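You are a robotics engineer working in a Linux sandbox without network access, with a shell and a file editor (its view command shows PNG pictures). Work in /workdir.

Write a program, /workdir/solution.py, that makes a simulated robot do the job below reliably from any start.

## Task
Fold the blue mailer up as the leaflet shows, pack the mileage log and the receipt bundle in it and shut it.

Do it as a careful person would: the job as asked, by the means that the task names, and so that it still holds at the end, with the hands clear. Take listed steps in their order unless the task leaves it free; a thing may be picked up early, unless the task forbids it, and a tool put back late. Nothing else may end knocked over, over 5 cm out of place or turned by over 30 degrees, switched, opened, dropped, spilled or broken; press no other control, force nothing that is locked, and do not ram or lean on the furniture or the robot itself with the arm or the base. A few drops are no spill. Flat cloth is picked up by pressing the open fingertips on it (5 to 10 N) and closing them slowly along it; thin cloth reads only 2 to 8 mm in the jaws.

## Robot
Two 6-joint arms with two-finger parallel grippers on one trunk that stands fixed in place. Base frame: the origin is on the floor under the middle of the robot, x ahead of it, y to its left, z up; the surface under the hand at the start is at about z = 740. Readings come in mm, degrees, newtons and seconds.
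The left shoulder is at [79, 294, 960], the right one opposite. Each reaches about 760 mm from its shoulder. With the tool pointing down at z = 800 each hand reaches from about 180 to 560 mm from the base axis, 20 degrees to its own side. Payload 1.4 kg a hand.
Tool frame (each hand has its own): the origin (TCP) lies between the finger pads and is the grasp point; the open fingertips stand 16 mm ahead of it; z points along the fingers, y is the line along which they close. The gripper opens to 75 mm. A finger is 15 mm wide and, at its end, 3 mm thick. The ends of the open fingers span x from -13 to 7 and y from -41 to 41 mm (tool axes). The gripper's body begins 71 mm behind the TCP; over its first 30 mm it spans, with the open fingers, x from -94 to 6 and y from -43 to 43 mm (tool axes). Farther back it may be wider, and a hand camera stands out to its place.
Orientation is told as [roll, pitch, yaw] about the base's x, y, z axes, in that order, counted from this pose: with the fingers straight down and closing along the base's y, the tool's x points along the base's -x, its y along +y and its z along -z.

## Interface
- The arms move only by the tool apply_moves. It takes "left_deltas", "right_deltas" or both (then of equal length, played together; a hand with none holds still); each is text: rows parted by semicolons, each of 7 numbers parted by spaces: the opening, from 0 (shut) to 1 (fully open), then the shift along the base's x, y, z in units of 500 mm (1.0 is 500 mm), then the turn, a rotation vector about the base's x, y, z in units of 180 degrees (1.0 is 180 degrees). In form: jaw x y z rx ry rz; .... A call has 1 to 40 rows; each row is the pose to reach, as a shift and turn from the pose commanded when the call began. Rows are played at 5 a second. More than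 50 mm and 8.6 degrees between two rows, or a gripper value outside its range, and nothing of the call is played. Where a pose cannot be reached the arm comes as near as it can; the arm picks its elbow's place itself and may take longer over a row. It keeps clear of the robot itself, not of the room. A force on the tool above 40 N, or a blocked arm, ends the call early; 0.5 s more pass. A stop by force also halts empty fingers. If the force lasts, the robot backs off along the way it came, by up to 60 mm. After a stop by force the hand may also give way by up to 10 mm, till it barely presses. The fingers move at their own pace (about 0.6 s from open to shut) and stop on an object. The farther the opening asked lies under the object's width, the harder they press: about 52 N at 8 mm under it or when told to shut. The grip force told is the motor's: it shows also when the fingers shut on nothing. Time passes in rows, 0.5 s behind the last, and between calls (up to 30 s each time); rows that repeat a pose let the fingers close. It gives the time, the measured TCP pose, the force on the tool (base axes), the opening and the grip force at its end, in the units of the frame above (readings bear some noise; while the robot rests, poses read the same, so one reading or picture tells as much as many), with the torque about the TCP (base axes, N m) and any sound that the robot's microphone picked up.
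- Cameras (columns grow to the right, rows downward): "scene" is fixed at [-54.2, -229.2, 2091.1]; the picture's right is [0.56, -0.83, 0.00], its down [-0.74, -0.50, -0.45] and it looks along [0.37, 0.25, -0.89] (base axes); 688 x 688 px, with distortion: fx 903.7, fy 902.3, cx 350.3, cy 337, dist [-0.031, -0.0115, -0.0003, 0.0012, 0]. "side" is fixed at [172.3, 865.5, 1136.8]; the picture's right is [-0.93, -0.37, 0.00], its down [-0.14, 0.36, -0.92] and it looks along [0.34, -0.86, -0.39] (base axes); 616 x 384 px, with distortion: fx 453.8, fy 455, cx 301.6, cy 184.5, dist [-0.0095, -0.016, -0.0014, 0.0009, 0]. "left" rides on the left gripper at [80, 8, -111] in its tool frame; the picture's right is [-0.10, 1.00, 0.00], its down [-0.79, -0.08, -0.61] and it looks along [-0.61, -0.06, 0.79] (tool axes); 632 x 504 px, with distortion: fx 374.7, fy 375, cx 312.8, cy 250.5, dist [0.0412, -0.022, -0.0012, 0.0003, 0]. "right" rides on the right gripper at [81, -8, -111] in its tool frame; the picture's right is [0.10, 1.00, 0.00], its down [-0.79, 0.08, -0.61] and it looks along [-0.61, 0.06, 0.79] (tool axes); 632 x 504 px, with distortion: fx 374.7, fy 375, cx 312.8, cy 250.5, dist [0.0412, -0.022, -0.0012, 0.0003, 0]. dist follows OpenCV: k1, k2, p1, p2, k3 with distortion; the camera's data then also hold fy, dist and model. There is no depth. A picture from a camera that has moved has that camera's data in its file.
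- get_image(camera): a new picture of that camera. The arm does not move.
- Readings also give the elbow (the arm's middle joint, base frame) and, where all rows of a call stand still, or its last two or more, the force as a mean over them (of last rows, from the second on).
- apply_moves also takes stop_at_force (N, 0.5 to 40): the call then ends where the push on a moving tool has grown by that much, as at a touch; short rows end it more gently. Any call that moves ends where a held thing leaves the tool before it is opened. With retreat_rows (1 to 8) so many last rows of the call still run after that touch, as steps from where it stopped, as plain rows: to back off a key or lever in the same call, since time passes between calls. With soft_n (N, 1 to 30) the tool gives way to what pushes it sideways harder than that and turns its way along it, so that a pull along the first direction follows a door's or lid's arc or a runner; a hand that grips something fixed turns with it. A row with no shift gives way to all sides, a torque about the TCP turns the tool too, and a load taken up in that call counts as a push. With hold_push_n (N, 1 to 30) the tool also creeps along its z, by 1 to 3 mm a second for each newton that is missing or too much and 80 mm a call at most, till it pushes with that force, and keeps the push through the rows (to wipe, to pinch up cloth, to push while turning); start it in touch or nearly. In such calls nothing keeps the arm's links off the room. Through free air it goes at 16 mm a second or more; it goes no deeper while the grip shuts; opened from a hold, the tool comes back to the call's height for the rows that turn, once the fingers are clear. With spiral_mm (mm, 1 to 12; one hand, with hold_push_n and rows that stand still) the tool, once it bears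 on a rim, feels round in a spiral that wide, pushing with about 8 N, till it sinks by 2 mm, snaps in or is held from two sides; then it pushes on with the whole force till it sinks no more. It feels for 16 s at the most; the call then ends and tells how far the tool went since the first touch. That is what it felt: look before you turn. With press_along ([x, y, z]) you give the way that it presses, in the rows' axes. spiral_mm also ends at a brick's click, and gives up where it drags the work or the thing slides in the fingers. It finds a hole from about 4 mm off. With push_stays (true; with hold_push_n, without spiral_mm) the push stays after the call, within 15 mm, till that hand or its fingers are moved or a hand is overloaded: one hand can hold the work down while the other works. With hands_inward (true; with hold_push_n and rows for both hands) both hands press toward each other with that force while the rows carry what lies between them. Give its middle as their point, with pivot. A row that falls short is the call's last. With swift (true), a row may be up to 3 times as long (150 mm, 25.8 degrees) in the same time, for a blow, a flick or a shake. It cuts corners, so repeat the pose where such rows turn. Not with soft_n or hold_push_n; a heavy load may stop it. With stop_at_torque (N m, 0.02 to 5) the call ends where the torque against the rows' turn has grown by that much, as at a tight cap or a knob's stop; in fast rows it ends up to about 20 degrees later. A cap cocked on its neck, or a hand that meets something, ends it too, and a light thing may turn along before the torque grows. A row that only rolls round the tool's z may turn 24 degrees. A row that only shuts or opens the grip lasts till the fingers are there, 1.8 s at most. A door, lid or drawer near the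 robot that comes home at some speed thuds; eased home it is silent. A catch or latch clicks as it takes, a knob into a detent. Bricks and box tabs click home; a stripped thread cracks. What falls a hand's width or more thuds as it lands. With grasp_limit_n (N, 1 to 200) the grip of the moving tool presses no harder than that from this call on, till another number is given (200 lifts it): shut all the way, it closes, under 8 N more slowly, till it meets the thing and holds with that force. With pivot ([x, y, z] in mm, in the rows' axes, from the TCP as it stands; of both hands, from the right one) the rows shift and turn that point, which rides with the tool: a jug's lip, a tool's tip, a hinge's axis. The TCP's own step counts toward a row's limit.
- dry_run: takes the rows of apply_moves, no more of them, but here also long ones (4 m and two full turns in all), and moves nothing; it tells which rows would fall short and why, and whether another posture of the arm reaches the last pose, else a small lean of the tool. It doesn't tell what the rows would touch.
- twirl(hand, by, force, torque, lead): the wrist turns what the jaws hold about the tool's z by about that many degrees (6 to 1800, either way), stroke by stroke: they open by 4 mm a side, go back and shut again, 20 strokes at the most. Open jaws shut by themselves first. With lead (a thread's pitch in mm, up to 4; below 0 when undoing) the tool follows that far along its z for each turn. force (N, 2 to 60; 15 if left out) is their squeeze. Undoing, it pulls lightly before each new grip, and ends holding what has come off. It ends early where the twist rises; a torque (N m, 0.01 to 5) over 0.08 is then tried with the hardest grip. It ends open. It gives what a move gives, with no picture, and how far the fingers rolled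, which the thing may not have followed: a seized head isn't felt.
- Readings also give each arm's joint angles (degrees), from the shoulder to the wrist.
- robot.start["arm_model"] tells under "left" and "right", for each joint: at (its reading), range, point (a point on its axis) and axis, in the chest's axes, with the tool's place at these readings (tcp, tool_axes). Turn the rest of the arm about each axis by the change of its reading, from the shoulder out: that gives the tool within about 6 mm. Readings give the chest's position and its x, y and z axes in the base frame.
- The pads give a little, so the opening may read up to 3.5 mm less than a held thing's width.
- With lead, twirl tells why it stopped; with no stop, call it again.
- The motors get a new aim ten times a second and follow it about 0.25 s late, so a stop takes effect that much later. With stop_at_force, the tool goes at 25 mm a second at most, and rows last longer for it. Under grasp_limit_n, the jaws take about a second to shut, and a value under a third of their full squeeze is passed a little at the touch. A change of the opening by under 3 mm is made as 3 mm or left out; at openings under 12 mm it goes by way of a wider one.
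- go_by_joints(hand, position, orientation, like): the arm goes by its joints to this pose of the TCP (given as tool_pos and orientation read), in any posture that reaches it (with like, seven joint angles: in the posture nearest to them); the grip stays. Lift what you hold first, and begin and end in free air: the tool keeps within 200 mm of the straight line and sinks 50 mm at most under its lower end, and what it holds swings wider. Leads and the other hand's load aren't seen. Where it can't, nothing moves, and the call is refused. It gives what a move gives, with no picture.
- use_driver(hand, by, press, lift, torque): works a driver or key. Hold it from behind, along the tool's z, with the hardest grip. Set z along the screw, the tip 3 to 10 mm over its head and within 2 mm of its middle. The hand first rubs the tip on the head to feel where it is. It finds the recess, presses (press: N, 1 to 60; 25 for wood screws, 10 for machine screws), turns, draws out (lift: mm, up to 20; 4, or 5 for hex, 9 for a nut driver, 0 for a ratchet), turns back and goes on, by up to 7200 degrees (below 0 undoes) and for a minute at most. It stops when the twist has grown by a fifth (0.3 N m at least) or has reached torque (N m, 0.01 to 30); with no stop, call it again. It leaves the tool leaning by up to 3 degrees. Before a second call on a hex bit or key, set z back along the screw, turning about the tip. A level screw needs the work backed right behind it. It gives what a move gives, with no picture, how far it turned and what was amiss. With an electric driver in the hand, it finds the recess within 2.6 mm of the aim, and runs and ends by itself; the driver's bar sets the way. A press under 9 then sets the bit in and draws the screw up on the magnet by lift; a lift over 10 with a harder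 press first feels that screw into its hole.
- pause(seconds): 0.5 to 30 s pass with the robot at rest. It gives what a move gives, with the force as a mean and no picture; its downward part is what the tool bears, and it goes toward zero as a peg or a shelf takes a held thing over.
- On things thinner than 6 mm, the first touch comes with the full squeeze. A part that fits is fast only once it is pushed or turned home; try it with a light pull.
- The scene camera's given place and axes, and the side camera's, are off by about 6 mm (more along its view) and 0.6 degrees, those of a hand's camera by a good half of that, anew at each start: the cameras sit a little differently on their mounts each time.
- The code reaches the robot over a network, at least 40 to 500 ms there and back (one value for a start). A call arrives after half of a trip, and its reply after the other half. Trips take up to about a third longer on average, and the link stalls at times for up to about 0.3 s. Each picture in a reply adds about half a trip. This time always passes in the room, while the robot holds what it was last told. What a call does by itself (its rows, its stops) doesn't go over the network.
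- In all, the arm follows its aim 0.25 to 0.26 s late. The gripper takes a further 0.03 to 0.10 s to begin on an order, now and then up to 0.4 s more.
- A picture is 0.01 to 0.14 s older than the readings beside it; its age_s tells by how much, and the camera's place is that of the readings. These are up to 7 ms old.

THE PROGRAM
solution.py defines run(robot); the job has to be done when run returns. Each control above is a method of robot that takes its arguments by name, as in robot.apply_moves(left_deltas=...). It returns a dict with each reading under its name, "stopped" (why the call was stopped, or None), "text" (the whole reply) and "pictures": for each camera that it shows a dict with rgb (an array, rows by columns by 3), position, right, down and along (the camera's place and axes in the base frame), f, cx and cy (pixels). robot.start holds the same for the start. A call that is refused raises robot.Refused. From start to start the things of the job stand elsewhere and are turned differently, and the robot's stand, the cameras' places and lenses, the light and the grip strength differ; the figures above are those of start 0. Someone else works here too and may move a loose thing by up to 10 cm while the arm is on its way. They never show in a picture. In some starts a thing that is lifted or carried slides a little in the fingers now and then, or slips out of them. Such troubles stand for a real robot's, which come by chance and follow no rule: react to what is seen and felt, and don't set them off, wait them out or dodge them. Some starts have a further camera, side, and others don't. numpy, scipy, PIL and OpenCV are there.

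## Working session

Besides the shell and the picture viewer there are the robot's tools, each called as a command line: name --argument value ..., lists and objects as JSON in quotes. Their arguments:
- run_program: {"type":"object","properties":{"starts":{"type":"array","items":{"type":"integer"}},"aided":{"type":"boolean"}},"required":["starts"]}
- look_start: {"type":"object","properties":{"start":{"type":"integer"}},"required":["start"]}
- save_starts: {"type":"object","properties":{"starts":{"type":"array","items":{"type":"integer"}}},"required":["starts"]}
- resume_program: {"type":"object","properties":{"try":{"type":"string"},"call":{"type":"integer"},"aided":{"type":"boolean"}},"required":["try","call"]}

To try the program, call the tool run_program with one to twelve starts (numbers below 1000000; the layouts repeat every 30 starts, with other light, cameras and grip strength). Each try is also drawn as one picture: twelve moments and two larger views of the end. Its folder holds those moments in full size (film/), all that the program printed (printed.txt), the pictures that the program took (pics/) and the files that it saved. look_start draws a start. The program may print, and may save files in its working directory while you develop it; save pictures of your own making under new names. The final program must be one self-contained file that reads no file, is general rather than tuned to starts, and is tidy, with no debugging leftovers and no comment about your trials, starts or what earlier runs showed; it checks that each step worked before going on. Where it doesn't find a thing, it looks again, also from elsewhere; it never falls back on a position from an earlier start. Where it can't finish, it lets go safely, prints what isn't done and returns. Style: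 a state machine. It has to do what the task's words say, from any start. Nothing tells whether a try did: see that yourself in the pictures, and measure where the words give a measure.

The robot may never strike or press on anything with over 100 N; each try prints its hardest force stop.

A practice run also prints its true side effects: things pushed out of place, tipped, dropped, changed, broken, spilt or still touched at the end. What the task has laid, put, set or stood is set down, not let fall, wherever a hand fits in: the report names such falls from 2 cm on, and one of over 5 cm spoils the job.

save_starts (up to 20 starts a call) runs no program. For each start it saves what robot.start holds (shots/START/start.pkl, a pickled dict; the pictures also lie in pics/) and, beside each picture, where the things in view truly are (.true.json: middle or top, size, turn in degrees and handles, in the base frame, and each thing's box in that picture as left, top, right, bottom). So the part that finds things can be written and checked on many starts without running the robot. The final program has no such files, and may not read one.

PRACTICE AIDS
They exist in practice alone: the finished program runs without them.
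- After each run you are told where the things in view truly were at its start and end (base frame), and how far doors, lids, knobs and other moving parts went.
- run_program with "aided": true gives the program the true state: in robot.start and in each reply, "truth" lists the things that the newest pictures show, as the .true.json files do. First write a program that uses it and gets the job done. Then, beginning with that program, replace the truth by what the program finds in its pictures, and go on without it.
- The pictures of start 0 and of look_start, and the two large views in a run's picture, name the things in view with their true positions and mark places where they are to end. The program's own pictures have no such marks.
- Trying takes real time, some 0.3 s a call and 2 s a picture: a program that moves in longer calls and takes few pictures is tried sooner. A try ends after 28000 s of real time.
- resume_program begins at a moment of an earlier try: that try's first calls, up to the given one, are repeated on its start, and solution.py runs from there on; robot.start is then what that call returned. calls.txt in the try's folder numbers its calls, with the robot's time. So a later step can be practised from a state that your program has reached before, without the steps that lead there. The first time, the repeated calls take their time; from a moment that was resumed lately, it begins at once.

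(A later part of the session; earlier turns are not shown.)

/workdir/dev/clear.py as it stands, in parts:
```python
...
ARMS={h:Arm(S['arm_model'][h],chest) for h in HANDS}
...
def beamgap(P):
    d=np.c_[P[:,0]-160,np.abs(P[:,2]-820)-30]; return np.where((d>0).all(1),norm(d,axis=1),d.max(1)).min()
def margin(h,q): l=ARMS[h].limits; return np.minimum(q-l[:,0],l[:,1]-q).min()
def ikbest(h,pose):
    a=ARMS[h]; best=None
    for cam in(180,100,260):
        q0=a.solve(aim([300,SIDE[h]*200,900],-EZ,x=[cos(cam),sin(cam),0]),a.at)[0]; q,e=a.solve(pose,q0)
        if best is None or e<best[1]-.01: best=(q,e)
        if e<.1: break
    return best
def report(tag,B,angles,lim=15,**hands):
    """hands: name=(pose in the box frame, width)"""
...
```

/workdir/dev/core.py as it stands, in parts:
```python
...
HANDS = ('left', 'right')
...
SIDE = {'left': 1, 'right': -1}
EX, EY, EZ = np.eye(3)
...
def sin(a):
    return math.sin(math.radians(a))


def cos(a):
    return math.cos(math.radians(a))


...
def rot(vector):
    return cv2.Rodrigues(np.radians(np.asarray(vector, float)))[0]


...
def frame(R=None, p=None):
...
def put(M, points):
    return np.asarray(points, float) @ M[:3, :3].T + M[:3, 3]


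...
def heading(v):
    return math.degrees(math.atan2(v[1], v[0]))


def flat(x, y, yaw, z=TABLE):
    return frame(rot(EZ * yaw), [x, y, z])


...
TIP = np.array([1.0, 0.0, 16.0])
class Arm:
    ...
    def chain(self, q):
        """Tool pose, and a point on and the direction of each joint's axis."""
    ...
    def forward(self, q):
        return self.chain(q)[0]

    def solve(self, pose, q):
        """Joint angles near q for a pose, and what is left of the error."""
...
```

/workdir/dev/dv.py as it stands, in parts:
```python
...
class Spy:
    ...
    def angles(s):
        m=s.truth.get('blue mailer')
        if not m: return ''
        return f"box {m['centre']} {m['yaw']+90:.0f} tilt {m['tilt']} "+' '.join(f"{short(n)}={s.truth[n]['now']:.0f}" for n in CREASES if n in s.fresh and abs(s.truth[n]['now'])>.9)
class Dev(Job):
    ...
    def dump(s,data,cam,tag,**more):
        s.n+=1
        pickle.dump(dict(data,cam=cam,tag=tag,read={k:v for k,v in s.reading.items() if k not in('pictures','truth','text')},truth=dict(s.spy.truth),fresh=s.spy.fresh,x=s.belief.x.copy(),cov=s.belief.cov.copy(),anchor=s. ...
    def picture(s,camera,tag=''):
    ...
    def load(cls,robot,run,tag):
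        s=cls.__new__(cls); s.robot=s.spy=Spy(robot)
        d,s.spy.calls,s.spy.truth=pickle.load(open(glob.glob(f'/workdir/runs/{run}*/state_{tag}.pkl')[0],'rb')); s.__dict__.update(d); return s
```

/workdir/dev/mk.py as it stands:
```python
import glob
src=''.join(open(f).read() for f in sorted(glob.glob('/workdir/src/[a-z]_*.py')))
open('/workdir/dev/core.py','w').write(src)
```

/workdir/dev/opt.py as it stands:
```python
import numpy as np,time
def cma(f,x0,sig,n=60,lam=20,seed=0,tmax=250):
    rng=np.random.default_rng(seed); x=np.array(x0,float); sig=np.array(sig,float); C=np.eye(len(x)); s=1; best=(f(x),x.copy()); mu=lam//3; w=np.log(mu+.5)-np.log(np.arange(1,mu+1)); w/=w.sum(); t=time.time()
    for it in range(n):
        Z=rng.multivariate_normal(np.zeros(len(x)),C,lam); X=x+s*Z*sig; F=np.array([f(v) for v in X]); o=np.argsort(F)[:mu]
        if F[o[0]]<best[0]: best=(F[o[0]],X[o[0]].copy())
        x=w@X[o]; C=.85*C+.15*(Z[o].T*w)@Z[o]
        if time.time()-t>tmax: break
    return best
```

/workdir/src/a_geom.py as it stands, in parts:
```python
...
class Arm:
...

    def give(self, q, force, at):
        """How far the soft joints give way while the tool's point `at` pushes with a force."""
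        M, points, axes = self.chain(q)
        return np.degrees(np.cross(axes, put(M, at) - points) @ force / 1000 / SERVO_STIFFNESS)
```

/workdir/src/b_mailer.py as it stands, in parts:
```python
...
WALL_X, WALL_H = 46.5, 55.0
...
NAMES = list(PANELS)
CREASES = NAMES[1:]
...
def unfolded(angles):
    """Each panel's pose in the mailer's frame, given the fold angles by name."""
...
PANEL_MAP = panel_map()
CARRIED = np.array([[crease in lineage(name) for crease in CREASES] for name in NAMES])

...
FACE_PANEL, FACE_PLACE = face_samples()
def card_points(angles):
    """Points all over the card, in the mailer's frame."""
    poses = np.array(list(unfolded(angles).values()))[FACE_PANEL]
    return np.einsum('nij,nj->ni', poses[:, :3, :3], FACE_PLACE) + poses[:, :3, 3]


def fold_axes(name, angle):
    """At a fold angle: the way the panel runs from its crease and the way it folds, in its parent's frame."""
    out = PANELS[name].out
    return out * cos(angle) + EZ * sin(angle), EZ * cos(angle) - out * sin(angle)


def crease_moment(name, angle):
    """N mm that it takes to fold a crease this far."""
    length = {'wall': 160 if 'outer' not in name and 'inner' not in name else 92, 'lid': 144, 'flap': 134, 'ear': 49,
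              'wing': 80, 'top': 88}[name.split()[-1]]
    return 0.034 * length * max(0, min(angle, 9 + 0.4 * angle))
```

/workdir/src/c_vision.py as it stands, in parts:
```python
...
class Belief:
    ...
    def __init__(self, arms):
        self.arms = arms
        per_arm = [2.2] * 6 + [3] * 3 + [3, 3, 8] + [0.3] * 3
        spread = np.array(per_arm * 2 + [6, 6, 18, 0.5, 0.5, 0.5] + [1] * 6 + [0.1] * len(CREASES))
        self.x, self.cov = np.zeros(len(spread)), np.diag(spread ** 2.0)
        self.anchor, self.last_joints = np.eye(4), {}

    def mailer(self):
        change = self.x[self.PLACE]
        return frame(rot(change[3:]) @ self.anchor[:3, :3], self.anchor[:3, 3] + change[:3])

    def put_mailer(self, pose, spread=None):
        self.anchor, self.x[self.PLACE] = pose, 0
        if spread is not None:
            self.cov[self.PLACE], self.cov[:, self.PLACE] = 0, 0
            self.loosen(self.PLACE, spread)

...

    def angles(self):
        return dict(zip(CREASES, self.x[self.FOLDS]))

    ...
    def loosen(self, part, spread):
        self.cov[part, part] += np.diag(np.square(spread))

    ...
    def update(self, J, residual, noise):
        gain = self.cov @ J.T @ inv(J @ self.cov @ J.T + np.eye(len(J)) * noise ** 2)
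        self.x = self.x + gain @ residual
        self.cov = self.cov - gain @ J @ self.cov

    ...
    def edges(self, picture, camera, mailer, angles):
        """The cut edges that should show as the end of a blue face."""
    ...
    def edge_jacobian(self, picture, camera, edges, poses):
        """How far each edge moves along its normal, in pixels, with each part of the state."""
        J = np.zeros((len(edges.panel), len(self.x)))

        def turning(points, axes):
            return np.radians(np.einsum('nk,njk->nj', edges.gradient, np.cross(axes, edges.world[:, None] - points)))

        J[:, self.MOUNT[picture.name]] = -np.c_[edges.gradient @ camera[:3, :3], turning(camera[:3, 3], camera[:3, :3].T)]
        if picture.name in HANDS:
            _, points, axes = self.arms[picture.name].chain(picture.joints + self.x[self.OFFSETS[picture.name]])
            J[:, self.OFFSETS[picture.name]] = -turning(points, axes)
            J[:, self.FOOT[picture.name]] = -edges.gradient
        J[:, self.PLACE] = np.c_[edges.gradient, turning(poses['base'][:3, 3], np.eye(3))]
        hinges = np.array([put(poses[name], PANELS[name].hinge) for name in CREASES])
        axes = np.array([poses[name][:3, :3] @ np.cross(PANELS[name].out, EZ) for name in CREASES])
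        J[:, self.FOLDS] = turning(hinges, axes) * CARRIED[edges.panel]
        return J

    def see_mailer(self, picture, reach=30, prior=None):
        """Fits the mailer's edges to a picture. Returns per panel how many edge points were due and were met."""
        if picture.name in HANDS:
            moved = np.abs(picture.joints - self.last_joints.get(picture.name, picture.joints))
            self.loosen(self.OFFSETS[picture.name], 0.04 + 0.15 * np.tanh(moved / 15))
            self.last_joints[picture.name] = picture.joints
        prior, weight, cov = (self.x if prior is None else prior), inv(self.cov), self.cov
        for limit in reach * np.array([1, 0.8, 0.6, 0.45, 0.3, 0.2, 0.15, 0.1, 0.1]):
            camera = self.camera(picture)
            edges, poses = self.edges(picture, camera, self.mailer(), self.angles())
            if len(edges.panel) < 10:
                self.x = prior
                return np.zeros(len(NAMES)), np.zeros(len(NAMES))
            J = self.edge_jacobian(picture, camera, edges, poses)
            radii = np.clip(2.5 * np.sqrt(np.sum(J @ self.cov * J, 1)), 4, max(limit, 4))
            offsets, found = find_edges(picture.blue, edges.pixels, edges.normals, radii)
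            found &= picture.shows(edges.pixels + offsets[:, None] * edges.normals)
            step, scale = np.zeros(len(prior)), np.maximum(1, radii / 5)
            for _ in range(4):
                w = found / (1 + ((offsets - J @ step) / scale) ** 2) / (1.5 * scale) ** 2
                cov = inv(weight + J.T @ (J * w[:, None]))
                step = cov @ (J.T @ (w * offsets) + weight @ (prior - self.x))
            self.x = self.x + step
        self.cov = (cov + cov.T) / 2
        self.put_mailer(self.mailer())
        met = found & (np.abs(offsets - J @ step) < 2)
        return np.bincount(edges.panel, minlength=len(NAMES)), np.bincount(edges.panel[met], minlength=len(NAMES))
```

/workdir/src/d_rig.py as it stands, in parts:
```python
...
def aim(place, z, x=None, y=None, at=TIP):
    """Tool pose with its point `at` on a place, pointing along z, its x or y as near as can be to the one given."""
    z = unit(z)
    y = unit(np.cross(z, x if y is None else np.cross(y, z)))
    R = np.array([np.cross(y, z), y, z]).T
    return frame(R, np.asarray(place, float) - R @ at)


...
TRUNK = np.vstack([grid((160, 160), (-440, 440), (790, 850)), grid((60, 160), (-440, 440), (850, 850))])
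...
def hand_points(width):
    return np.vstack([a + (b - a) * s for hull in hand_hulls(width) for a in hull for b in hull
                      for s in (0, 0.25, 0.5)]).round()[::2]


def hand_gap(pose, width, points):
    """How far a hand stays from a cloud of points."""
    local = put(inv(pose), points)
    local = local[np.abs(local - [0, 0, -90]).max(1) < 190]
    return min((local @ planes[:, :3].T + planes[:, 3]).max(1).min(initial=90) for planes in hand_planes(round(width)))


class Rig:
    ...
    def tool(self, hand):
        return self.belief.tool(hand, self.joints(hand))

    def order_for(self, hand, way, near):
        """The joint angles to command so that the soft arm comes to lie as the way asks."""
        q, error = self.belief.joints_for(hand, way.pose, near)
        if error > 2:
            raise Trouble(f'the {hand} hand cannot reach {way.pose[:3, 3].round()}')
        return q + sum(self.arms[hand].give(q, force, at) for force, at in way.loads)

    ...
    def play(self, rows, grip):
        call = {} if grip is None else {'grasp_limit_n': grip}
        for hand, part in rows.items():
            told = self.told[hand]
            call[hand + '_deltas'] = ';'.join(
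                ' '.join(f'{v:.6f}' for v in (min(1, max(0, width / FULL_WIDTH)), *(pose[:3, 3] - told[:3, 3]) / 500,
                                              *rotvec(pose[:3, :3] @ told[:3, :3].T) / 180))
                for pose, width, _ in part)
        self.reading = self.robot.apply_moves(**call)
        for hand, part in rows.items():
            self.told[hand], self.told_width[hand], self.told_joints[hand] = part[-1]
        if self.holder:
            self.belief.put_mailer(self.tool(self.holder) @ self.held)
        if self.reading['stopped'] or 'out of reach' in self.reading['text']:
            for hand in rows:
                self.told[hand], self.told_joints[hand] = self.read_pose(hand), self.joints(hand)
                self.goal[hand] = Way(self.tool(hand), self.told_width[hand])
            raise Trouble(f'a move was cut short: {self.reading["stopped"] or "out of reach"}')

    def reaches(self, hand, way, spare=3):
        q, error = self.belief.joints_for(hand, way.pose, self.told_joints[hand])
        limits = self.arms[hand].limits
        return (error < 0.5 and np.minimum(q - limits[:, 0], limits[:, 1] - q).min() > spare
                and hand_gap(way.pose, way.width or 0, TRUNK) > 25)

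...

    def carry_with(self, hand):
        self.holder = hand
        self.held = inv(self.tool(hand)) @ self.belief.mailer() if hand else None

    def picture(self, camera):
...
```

```bash
cd /workdir; python3 - <<'E'
s=open('src/d_rig.py').read()
s=s.replace("""        if error > 2:
            raise""","""        if error > 2 or self.arms[hand].spare(q) < 1:
            raise""")
s=s.replace("""        limits = self.arms[hand].limits
        return (error < 0.5 and np.minimum(q - limits[:, 0], limits[:, 1] - q).min() > spare
                and hand_gap(way.pose, way.width or 0, TRUNK) > 25)""","""        return error < 0.5 and self.arms[hand].spare(q) > spare and hand_gap(way.pose, way.width or 0, TRUNK) > 25""")
open('src/d_rig.py','w').write(s)
s=open('src/a_geom.py').read()
s=s.replace("    def give(self,",'''    def spare(self, q):
        """Degrees left to the nearest joint limit."""
        return np.minimum(q - self.limits[:, 0], self.limits[:, 1] - q).min()

    def give(self,''')
open('src/a_geom.py','w').write(s)
E
cd dev; python3 mk.py; python3 fake.py | grep -E "LIMIT|TRUNK|BIG|Trouble|cpu"
```

```text
cpu 0.4
```

resume_program --try "039_start27" --call 25 --aided true

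```text
start 27: the program ran to its end; ended at 140 s after 38 calls; force stops 0; side effects: records box is still touched; picture: runs/040_start27/film.png
truly, at the start (base frame, mm): blue mailer middle [377.0, 93.0, 741.0], turned -98.0 degrees; mileage log middle [536.0, -284.0, 752.0], turned -127.0 degrees; blue mailer inside top [381.0, 93.0, 743.0], turned -98.0 degrees; receipt bundle middle [461.0, -219.0, 752.0], turned -136.0 degrees; blue mailer front wall middle [304.0, 103.0, 741.0], turned to 0.0 degrees (shut 90.0, open 0.0); blue mailer right front ear middle [292.0, 4.0, 741.0], turned to -0.0 degrees (shut 90.0, open 0.0); blue mailer right outer wall middle [362.0, -17.0, 741.0], turned to -0.0 degrees (shut 90.0, open 0.0); blue mailer left front ear middle [319.0, 202.0, 741.0], turned to -0.0 degrees (shut 90.0, open 0.0); blue mailer back wall middle [451.0, 83.0, 741.0], turned to -0.0 degrees (shut 90.0, open 0.0); blue mailer left outer wall middle [392.0, 203.0, 741.0], turned to -0.0 degrees (shut 90.0, open 0.0); blue mailer right wall top middle [358.0, -47.0, 741.0], turned to -0.0 degrees (shut 90.0, open 0.0); blue mailer right back ear middle [436.0, -15.0, 741.0], turned to 0.0 degrees (shut 90.0, open 0.0); blue mailer left wall top middle [396.0, 234.0, 741.0], turned to -0.0 degrees (shut 90.0, open 0.0); blue mailer right inner wall middle [354.0, -77.0, 741.0], turned to -0.0 degrees (shut 90.0, open 0.0); blue mailer left back ear middle [462.0, 183.0, 741.0], turned to 0.0 degrees (shut 90.0, open 0.0); blue mailer left inner wall middle [400.0, 264.0, 741.0], turned to -0.0 degrees (shut 90.0, open 0.0)
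truly, at the end (base frame, mm): blue mailer middle [355.0, 60.0, 1057.0], turned -18.0 degrees; mileage log middle [536.0, -284.0, 752.0], turned -127.0 degrees; blue mailer inside top [357.0, 63.0, 1057.0], turned -18.0 degrees; receipt bundle middle [461.0, -219.0, 752.0], turned -136.0 degrees; blue mailer front wall middle [343.0, -13.0, 1063.0], turned to 0.0 degrees (shut 90.0, open 0.0); blue mailer left back ear middle [335.0, 126.0, 1150.0], turned to -7.8 degrees (shut 90.0, open 0.0); blue mailer left lid wing middle [403.0, 126.0, 1180.0], turned to -0.0 degrees (shut 90.0, open 0.0); blue mailer back wall middle [387.0, 107.0, 1066.0], turned to 80.6 degrees (shut 90.0, open 0.0); blue mailer lid middle [449.0, 111.0, 1103.0], turned to 0.1 degrees (shut 90.0, open 0.0); blue mailer left front ear middle [292.0, 5.0, 1148.0], turned to 0.0 degrees (shut 90.0, open 0.0); blue mailer left outer wall middle [299.0, 78.0, 1151.0], turned to 0.0 degrees (shut 90.0, open 0.0); blue mailer right front ear middle [393.0, -28.0, 978.0], turned to 0.0 degrees (shut 90.0, open 0.0); blue mailer left wall top middle [283.0, 83.0, 1177.0], turned to -0.0 degrees (shut 90.0, open 0.0); blue mailer right outer wall middle [411.0, 42.0, 962.0], turned to -0.2 degrees (shut 90.0, open 0.0); blue mailer left inner wall middle [268.0, 88.0, 1202.0], turned to -0.0 degrees (shut 90.0, open 0.0); blue mailer right back ear middle [436.0, 93.0, 981.0], turned to -7.7 degrees (shut 90.0, open 0.0)
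truly, parts that move: blue mailer front wall turns from 90 (shut) to 0 (open) degrees: 0 at the start, 0 to 0 on the way, 0 at the end; blue mailer right front ear turns from 90 (shut) to 0 (open) degrees: -0 at the start, -0 to -0 on the way, 0 at the end; blue mailer right outer wall turns from 90 (shut) to 0 (open) degrees: -0 at the start, -0.2 to -0 on the way, -0.2 at the end; blue mailer left front ear turns from 90 (shut) to 0 (open) degrees: -0 at the start, -0 to -0 on the way, 0 at the end; blue mailer back wall turns from 90 (shut) to 0 (open) degrees: -0 at the start, -0.1 to 144.7 on the way, 80.6 at the end; blue mailer left outer wall turns from 90 (shut) to 0 (open) degrees: -0 at the start, -0 to -0 on the way, 0 at the end; blue mailer right wall top turns from 90 (shut) to 0 (open) degrees: -0 at the start, -0 to -0 on the way, -0 at the end; blue mailer right back ear turns from 90 (shut) to 0 (open) degrees: 0 at the start, -7.7 to 0 on the way, -7.7 at the end
```

```bash
cd /workdir; ./lg; python3 dev/sheet.py -c side -n 4 -w 400
```

```text
/workdir/runs/040_start27
  look 10 left 79/84 at [343.1 118.2 948.4] 55 tilt 10  | TRUE box [350.0, 118.0, 948.0] 55 tilt 10 
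  box [350.0, 118.0, 949.0] 55 tilt 11   | R tip [-27.4   1.2   1.2] F [-2.  -0.   0.2] w 2.2
CP pinched call 31 t 82.2
shut 83.6 0.0 0.0
pause 85.7 0.0 0.1
pause 87.8 0.0 0.0
pause 89.8 0.0 0.0
limit 91.7 0.0 0.1
wide 97.7 0.0 0.1
shut 104.3 0.0 0.0
up 105.9 0.0 0.0
  box [355.0, 125.0, 984.0] 55 tilt 5   | L tip [ 2.5 76.7  1.3] F [-3.5  1.3 -7.2] w 0.0 | R tip [-27.4   1.2   1.2] F [1.9 0.4 1.7] w 2.2
  look 11 left 83/83 at [348.7 126.9 984.5] 55 tilt 6  | TRUE box [355.0, 125.0, 984.0] 55 tilt 5 
  box [355.0, 125.0, 984.0] 55 tilt 5   | R tip [-29.8   0.6  -0.5] F [1.8 0.4 1.7] w 2.2
  look 12 left 36/101 at [ 353.5   62.4 1060.7] 80 tilt 83  | TRUE box [353.0, 56.0, 1057.0] 20 tilt 85 
[under] t=122 box [353.0, 56.0, 1057.0] 20 tilt 85 
CP under call 45 t 121.5
[30] t=124 box [363.0, 55.0, 1058.0] 63 tilt 73 bw=12
  box [363.0, 55.0, 1058.0] 63 tilt 73 bw=12  | L tip [97.5 44.5 16.8] F [-0.6  2.  -1. ] w 0.0 | R tip [-28.6   0.9  -2.5] F [-0.6 -0.5  2.6] w 2.2
   fix [-3.3  0.4  7.6]
[60] t=126 box [368.0, 53.0, 1062.0] 71 tilt 58 bw=45
  box [368.0, 53.0, 1062.0] 71 tilt 58 bw=45  | L tip [80.7 42.3 44. ] F [ 3.1 -2.2 -5.5] w 0.0 | R tip [-28.6   0.9  -2.5] F [-4.2 -0.7  3.1] w 2.2
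   fix [-8.1  2.6  9.5]
[90] t=128 box [357.0, 59.0, 1060.0] 76 tilt 43 bw=101
  box [357.0, 59.0, 1060.0] 76 tilt 43 bw=101  | L tip [38.7 46.6 68.3] F [ 3.  -0.6 -0.7] w 0.0 | R tip [-28.6   0.9  -2.5] F [-3.7  0.2 -3.1] w 2.2
   fix [-0.3  1.3 -1.5]
[120] t=130 box [354.0, 64.0, 1059.0] 78 tilt 29 bw=134
  box [354.0, 64.0, 1059.0] 78 tilt 29 bw=134  | L tip [10.7 48.8 51.2] F [1.3 0.3 0.2] w 0.0 | R tip [-28.6   0.9  -2.5] F [-2.  -0.8 -5.5] w 2.2
   fix [ 8.6 -1.7 -3.7]
[140] t=132 box [355.0, 64.0, 1055.0] 79 tilt 19 bw=138 lbe=-5
  box [355.0, 64.0, 1055.0] 79 tilt 19 bw=138 lbe=-5  | L tip [ 6.5 40.9 47.7] F [ 1.4 -0.8  6.5] w 0.0 | R tip [-28.6   0.9  -2.5] F [-2.8  1.1 -4.6] w 2.2
   fix [  9.2   1.5 -12.2]
[150] t=134 box [354.0, 63.0, 1049.0] 79 tilt 15 bw=142 lbe=-14
  box [354.0, 63.0, 1049.0] 79 tilt 15 bw=142 lbe=-14  | L tip [ 3.1 41.8 44. ] F [ 2.5 -1.5  9.8] w 0.0 | R tip [-28.6   0.9  -2.5] F [-3.8  2.6 -6.2] w 2.2
   fix [  7.9   4.1 -23.6]
[150] t=134 box [354.0, 63.0, 1048.0] 79 tilt 16 bw=143 lbe=-18
  box [354.0, 63.0, 1048.0] 79 tilt 16 bw=143 lbe=-18  | L tip [ 1.8 42.6 42.4] F [ 3.9 -0.2  9.6] w 0.0 | R tip [-28.6   0.9  -2.5] F [-2.5  0.2 -6.5] w 2.2
   fix [  7.8   6.  -33.8]
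[150] t=135 box [354.0, 63.0, 1044.0] 79 tilt 16 bw=145 lbe=-22
  box [354.0, 63.0, 1044.0] 79 tilt 16 bw=145 lbe=-22  | L tip [ 0.5 43.6 40.6] F [ 3.5 -0.9  9.9] w 0.0 | R tip [-28.6   0.9  -2.5] F [-2.2  1.3 -8.4] w 2.2
   fix [  8.7   7.1 -42.5]
[end] t=140 box [355.0, 60.0, 1057.0] 72 tilt 58 bw=81 lbe=-8 rbe=-8
CP back call 63 t 140.0
/workdir/runs/040_start27
```

View /workdir/pics/v.png

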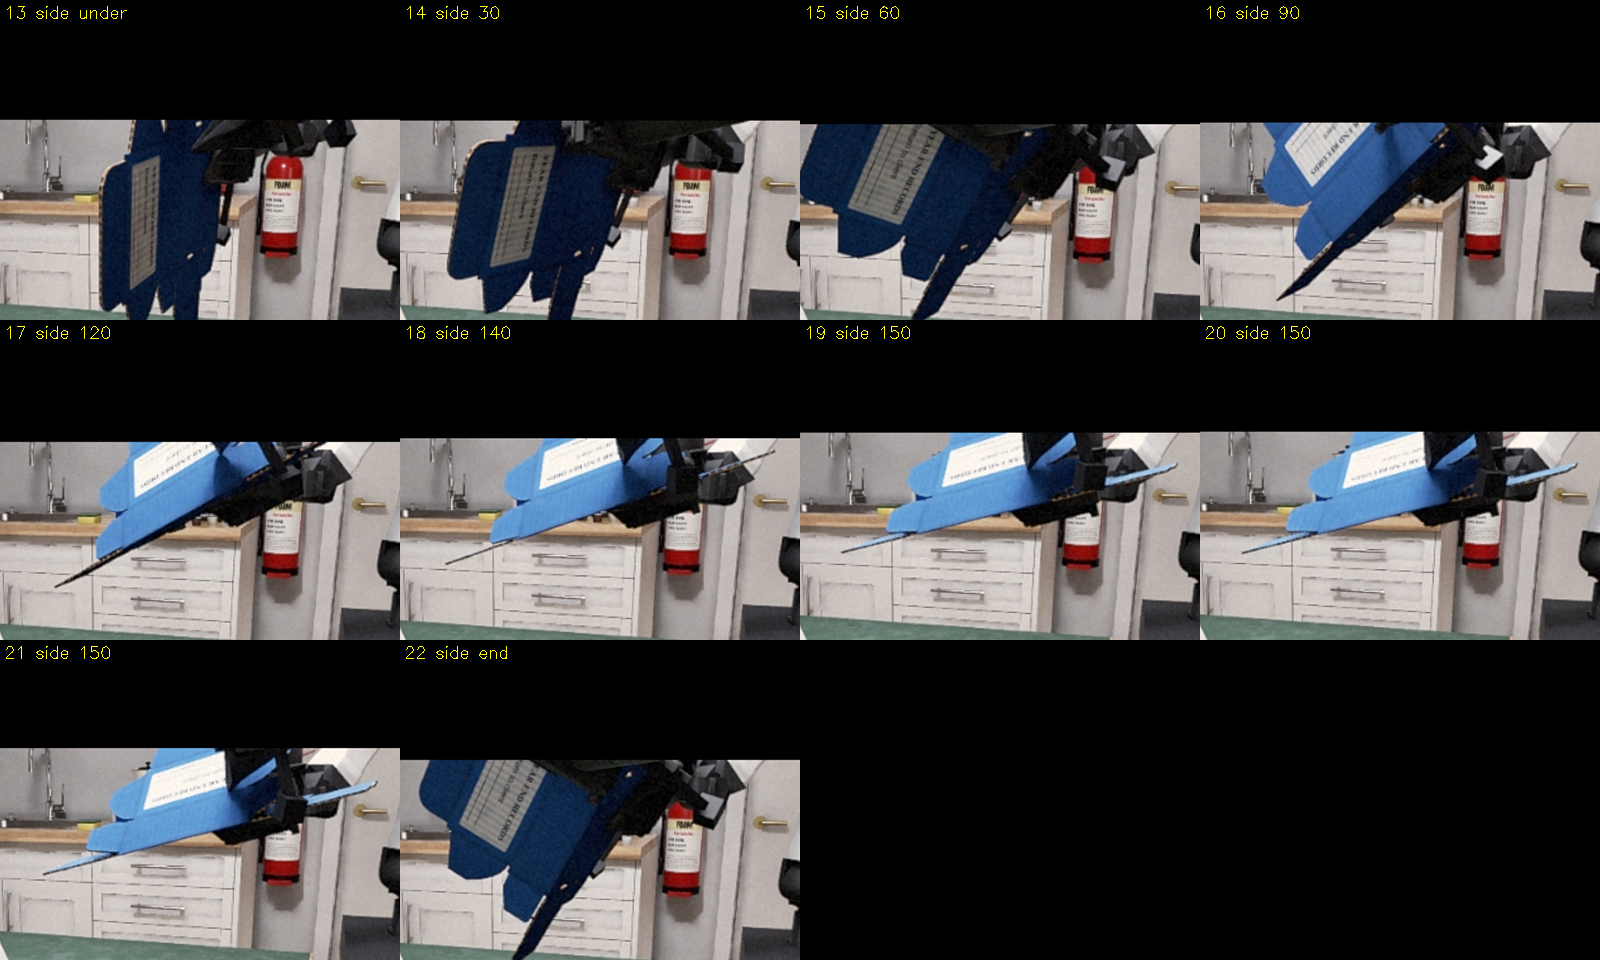

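```bash
cd /workdir; python3 - <<'E'
s=open('src/c_vision.py').read()
a=s.index("    def mailer(self):"); b=s.index("    def angles(self):")
s=s[:a]+'''    def root_pose(self):
        change = self.x[self.PLACE]
        return frame(rot(change[3:]) @ self.anchor[:3, :3], self.anchor[:3, 3] + change[:3])

    def mailer(self):
        return self.root_pose() @ inv(unfolded(self.angles())[self.root])

    def put_root(self, pose, spread=None):
        self.anchor, self.x[self.PLACE] = pose, 0
        if spread is not None:
            self.cov[self.PLACE], self.cov[:, self.PLACE] = 0, 0
            self.loosen(self.PLACE, spread)

    def hang_from(self, name):
        """From now on the other panels' places follow from this one's."""
        self.put_root(self.mailer() @ unfolded(self.angles())[name])
        self.root = name

    def lay_mailer(self, shift, turn, pose=None):
        """The mailer lies on the table, about where it was believed to be."""
        pose, self.root = self.mailer() if pose is None else pose, 'base'
        self.put_root(flat(*pose[:2, 3], heading(pose[:3, 0])), [shift, shift, 0.05, 0.05, 0.05, turn])

'''+s[b:]
s=s.replace("self.anchor, self.last_joints = np.eye(4), {}","self.anchor, self.root, self.last_joints = np.eye(4), 'base', {}")
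s=s.replace("turning(poses['base'][:3, 3], np.eye(3))","turning(poses[self.root][:3, 3], np.eye(3))")
s=s.replace("* CARRIED[edges.panel]","* (CARRIED[edges.panel] - CARRIED[NAMES.index(self.root)])")
s=s.replace("self.put_mailer(self.mailer())","self.put_root(self.root_pose())")
open('src/c_vision.py','w').write(s)
s=open('src/b_mailer.py').read()
s=s.replace("for crease in CREASES] for name in NAMES])","for crease in CREASES] for name in NAMES], int)")
open('src/b_mailer.py','w').write(s)
s=open('src/d_rig.py').read()
s=s.replace("self.belief.put_mailer(","self.belief.put_root(")
s=s.replace("""    def carry_with(self, hand):
        self.holder = hand
        self.held = inv(self.tool(hand)) @ self.belief.mailer() if hand else None
""","""    def carry_with(self, hand, panel=None):
        self.belief.hang_from(panel or self.belief.root)
        self.holder, self.held = hand, inv(self.tool(hand)) @ self.belief.root_pose() if hand else None
""")
open('src/d_rig.py','w').write(s)
s=open('dev/fake.py').read().replace("put_mailer","put_root"); open('dev/fake.py','w').write(s)
s=open('dev/dv.py').read().replace("s.__dict__.update(d); return s","s.__dict__.update(d); s.belief.__dict__.setdefault('root','base'); return s").replace("anchor=s.belief.anchor.copy(),","anchor=s.belief.anchor.copy(),root=s.belief.root,"); open('dev/dv.py','w').write(s)
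E
cd dev; python3 mk.py; cat > p2.py <<'E'
from clear import *
from opt import cma
def vise(Y,l): return aim([-60,Y,1.5],[cos(l),sin(l),0],x=[sin(l),-cos(l),0])
Rp=vise(-40,25); Rd=aim([-28,0,1.5],EX,x=-EY)
def B(g): return frame(rot(EZ*g[3])@rot(EY*g[4])@rot(EX*g[5]),g[:3])
if 1:
  for g in((350,65,1000,82,0,45),(360,60,1000,60,5,40),(370,40,1000,55,5,50)):
    for cam in(1,-1):
      report(f'{g} {cam}',B(g),{'back wall':80},lim=9,left=(aim([0,130,1.5],-EY,x=cam*EX),3),right=(Rd,3))
    report('',B(g),{'back wall':80},lim=9,left=(aim([0,130,1.5],-EY,x=-EX),3),right=(Rp,15))
def L(a,beta,gamma,cam):
    d,n=fold_axes('back wall',a); back=(d*sin(beta)+EY*cos(beta))*cos(gamma)-n*sin(gamma)
    return aim([-WALL_X,-10,1.5]+68*d-2*n,-back,x=[-cos(cam),0,sin(cam)])
A=(0,30,60,90,120); 
def C(a):
    an={'back wall':min(80,190-a),'front wall':a}; return put(inv(unfolded(an)['front wall']),card_points(an))
CARDS={a:C(a) for a in A}; soft=np.array([n!='base' for n in NAMES])[FACE_PANEL]
Q={}
def keys(x,a):
    s=a/120; return [*x[:3],*(x[3:6]+s*(x[6:9]-x[3:6]))],x[9:12]+s*(x[12:15]-x[9:12])
def f(x,show=0):
    m=[]
    for a in A:
        g,l=keys(x,a); Bx=B(g); Lp=L(a,*l); cmd={}; ch={}
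        for h,P in(('left',Lp),('right',Rp)):
            q,e=ARMS[h].solve(Bx@P,Q[h,a]) if (h,a) in Q else ikbest(h,Bx@P)
            if e<.1 and margin(h,q)>10: Q[h,a]=q
            d,n=fold_axes('back wall',a); F=Bx[:3,:3]@n*crease_moment('back wall',a)/68*1.2*SIDE[h]; q=q+ARMS[h].give(q,F,put(inv(P)@Lp,TIP)); cmd[h]=ARMS[h].forward(q); ch[h]=ARMS[h].chain(q)[1]
            m.append(margin(h,q)-e); m.append(hand_gap(Bx@P,0,TRUNK)-15)
            if show: print(a,h,q.round(),end=' ')
        m.append(2.2*hand_gap(Lp,0,CARDS[a][soft])); m.append(8*hand_gap(Lp,0,CARDS[a][~soft])+28); Cw=put(Bx,CARDS[a])
        m.append((Cw[:,2].min()-780)); m.append((510+.7*(Cw[:,2]-740)-Cw[:,0]).min()); m.append(beamgap(Cw))
        m.append(hand_gap(cmd['left'],0,put(cmd['right'],hand_points(3)))*.6); m.append(1110-g[2]); m.append(l[1]-15); m.append(75-abs(x[11]-x[14])/2)
        for h in HANDS: m.append(cdist(np.linspace(ch[h][2],ch[h][3],6),Cw).min()-40)
        if show: print(np.round(m[-11:]))
    return 3*np.log(np.exp(-np.clip(m,-200,200)/3).sum())
v,x=cma(f,[350,65,1060,60,0,85,60,0,30,-20,62,-26,-30,50,-70],[15,20,15,8,5,10,8,5,10,6,3,15,6,3,15],n=200,tmax=120); print(v,x.round()); f(x,1)
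E
python3 p2.py | sed 's/: b=.f.*|R/ |R/'
```

```text
(350, 65, 1000, 82, 0, 45) 1 |L q[ 75  -7  95  71 131 -31]: low=0f lwt=0f liw=0f |R q[ 35   5 148 -63  43 -45]: b=0f fw=-1b lfe=0f |gap 66 |card x207..533 z861
(350, 65, 1000, 82, 0, 45) -1 |L q[ 63 -26 109  67 126 118] ERR63: low=0f lwt=0f liw=0f |R q[ 35   5 148 -63  43 -45]: b=0f fw=-1b lfe=0f |gap 74 |card x207..533 z861
 |L q[ 63 -26 109  67 126 118] ERR63: low=0f lwt=0f liw=0f |R q[ 20  41 156 -88  20  11] ERR328: fw=6f |gap 133 |card x207..533 z861
(360, 60, 1000, 60, 5, 40) 1 |L q[ 61 -34 120  47 110 -66]: low=0f lwt=0f liw=0f |R q[ 50  -5 151 -51  80 -51]: b=0f fw=-1b lfe=0f |gap 66 |card x216..547 z871
(360, 60, 1000, 60, 5, 40) -1 |L q[ 28 -41 125  46  85  93]: low=0f lwt=0f liw=0f |R q[ 50  -5 151 -51  80 -51]: b=0f fw=-1b lfe=0f |gap 74 |card x216..547 z871
 |L q[ 28 -41 125  46  85  93]: low=0f lwt=0f liw=0f |R q[ 27  23 160 -88  39 -37] ERR117: fw=6f |gap 133 |card x216..547 z871
(370, 40, 1000, 55, 5, 50) 1 |L q[ 51 -20 102  58  97 -74]: low=0f lwt=0f liw=0f |R q[ 48  -8 151 -49  83 -41]: b=0f fw=-1b lfe=0f |gap 66 |card x252..567 z846
(370, 40, 1000, 55, 5, 50) -1 |L q[ 26 -22 105  57  81  87]: low=0f lwt=0f liw=0f |R q[ 48  -8 151 -49  83 -41]: b=0f fw=-1b lfe=0f |gap 74 |card x252..567 z846
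 |L q[ 26 -22 105  57  81  87]: low=0f lwt=0f liw=0f |R q[ 27  24 170 -88  48 -28] ERR176: fw=6f |gap 133 |card x252..567 z846
-19.901010697909758 [ 239.   37. 1074.   55.   38.  110.   72.   33.   43.  -46.   53.  -55.   -1.   43.  -72.]
0 left [ 50. -21. 110.  54.  96.  65.] 0 right [ 81. -44. 139.  11. 123.  25.] [ 31.  37. 123. 268.  53.  31.  36.  38.  66. 158. 170.]
30 left [ 37. -34. 142.   6.  73.  87.] 30 right [ 68. -49. 144.   8.  96.   5.] [ 40.  49. 117. 320.  72.  43.  36.  36.  66. 158. 171.]
60 left [ 28. -20. 148. -36.  49.  91.] 60 right [ 51. -48. 145.   9.  69. -14.] [ 33.  48. 155. 343. 114.  49.  36.  33.  66. 137. 168.]
90 left [ 26. -11. 134. -33.  31.  79.] 90 right [ 39. -42. 142.  11.  48. -35.] [ 31.  42. 183. 328. 172.  35.  36.  31.  66.  98. 140.]
120 left [ 32. -10. 106.  22.  32.  47.] 120 right [ 31. -33. 133.  18.  35. -63.] [ 36.  30. 214. 339. 227.  22.  36.  28.  66.  86.  35.]
```

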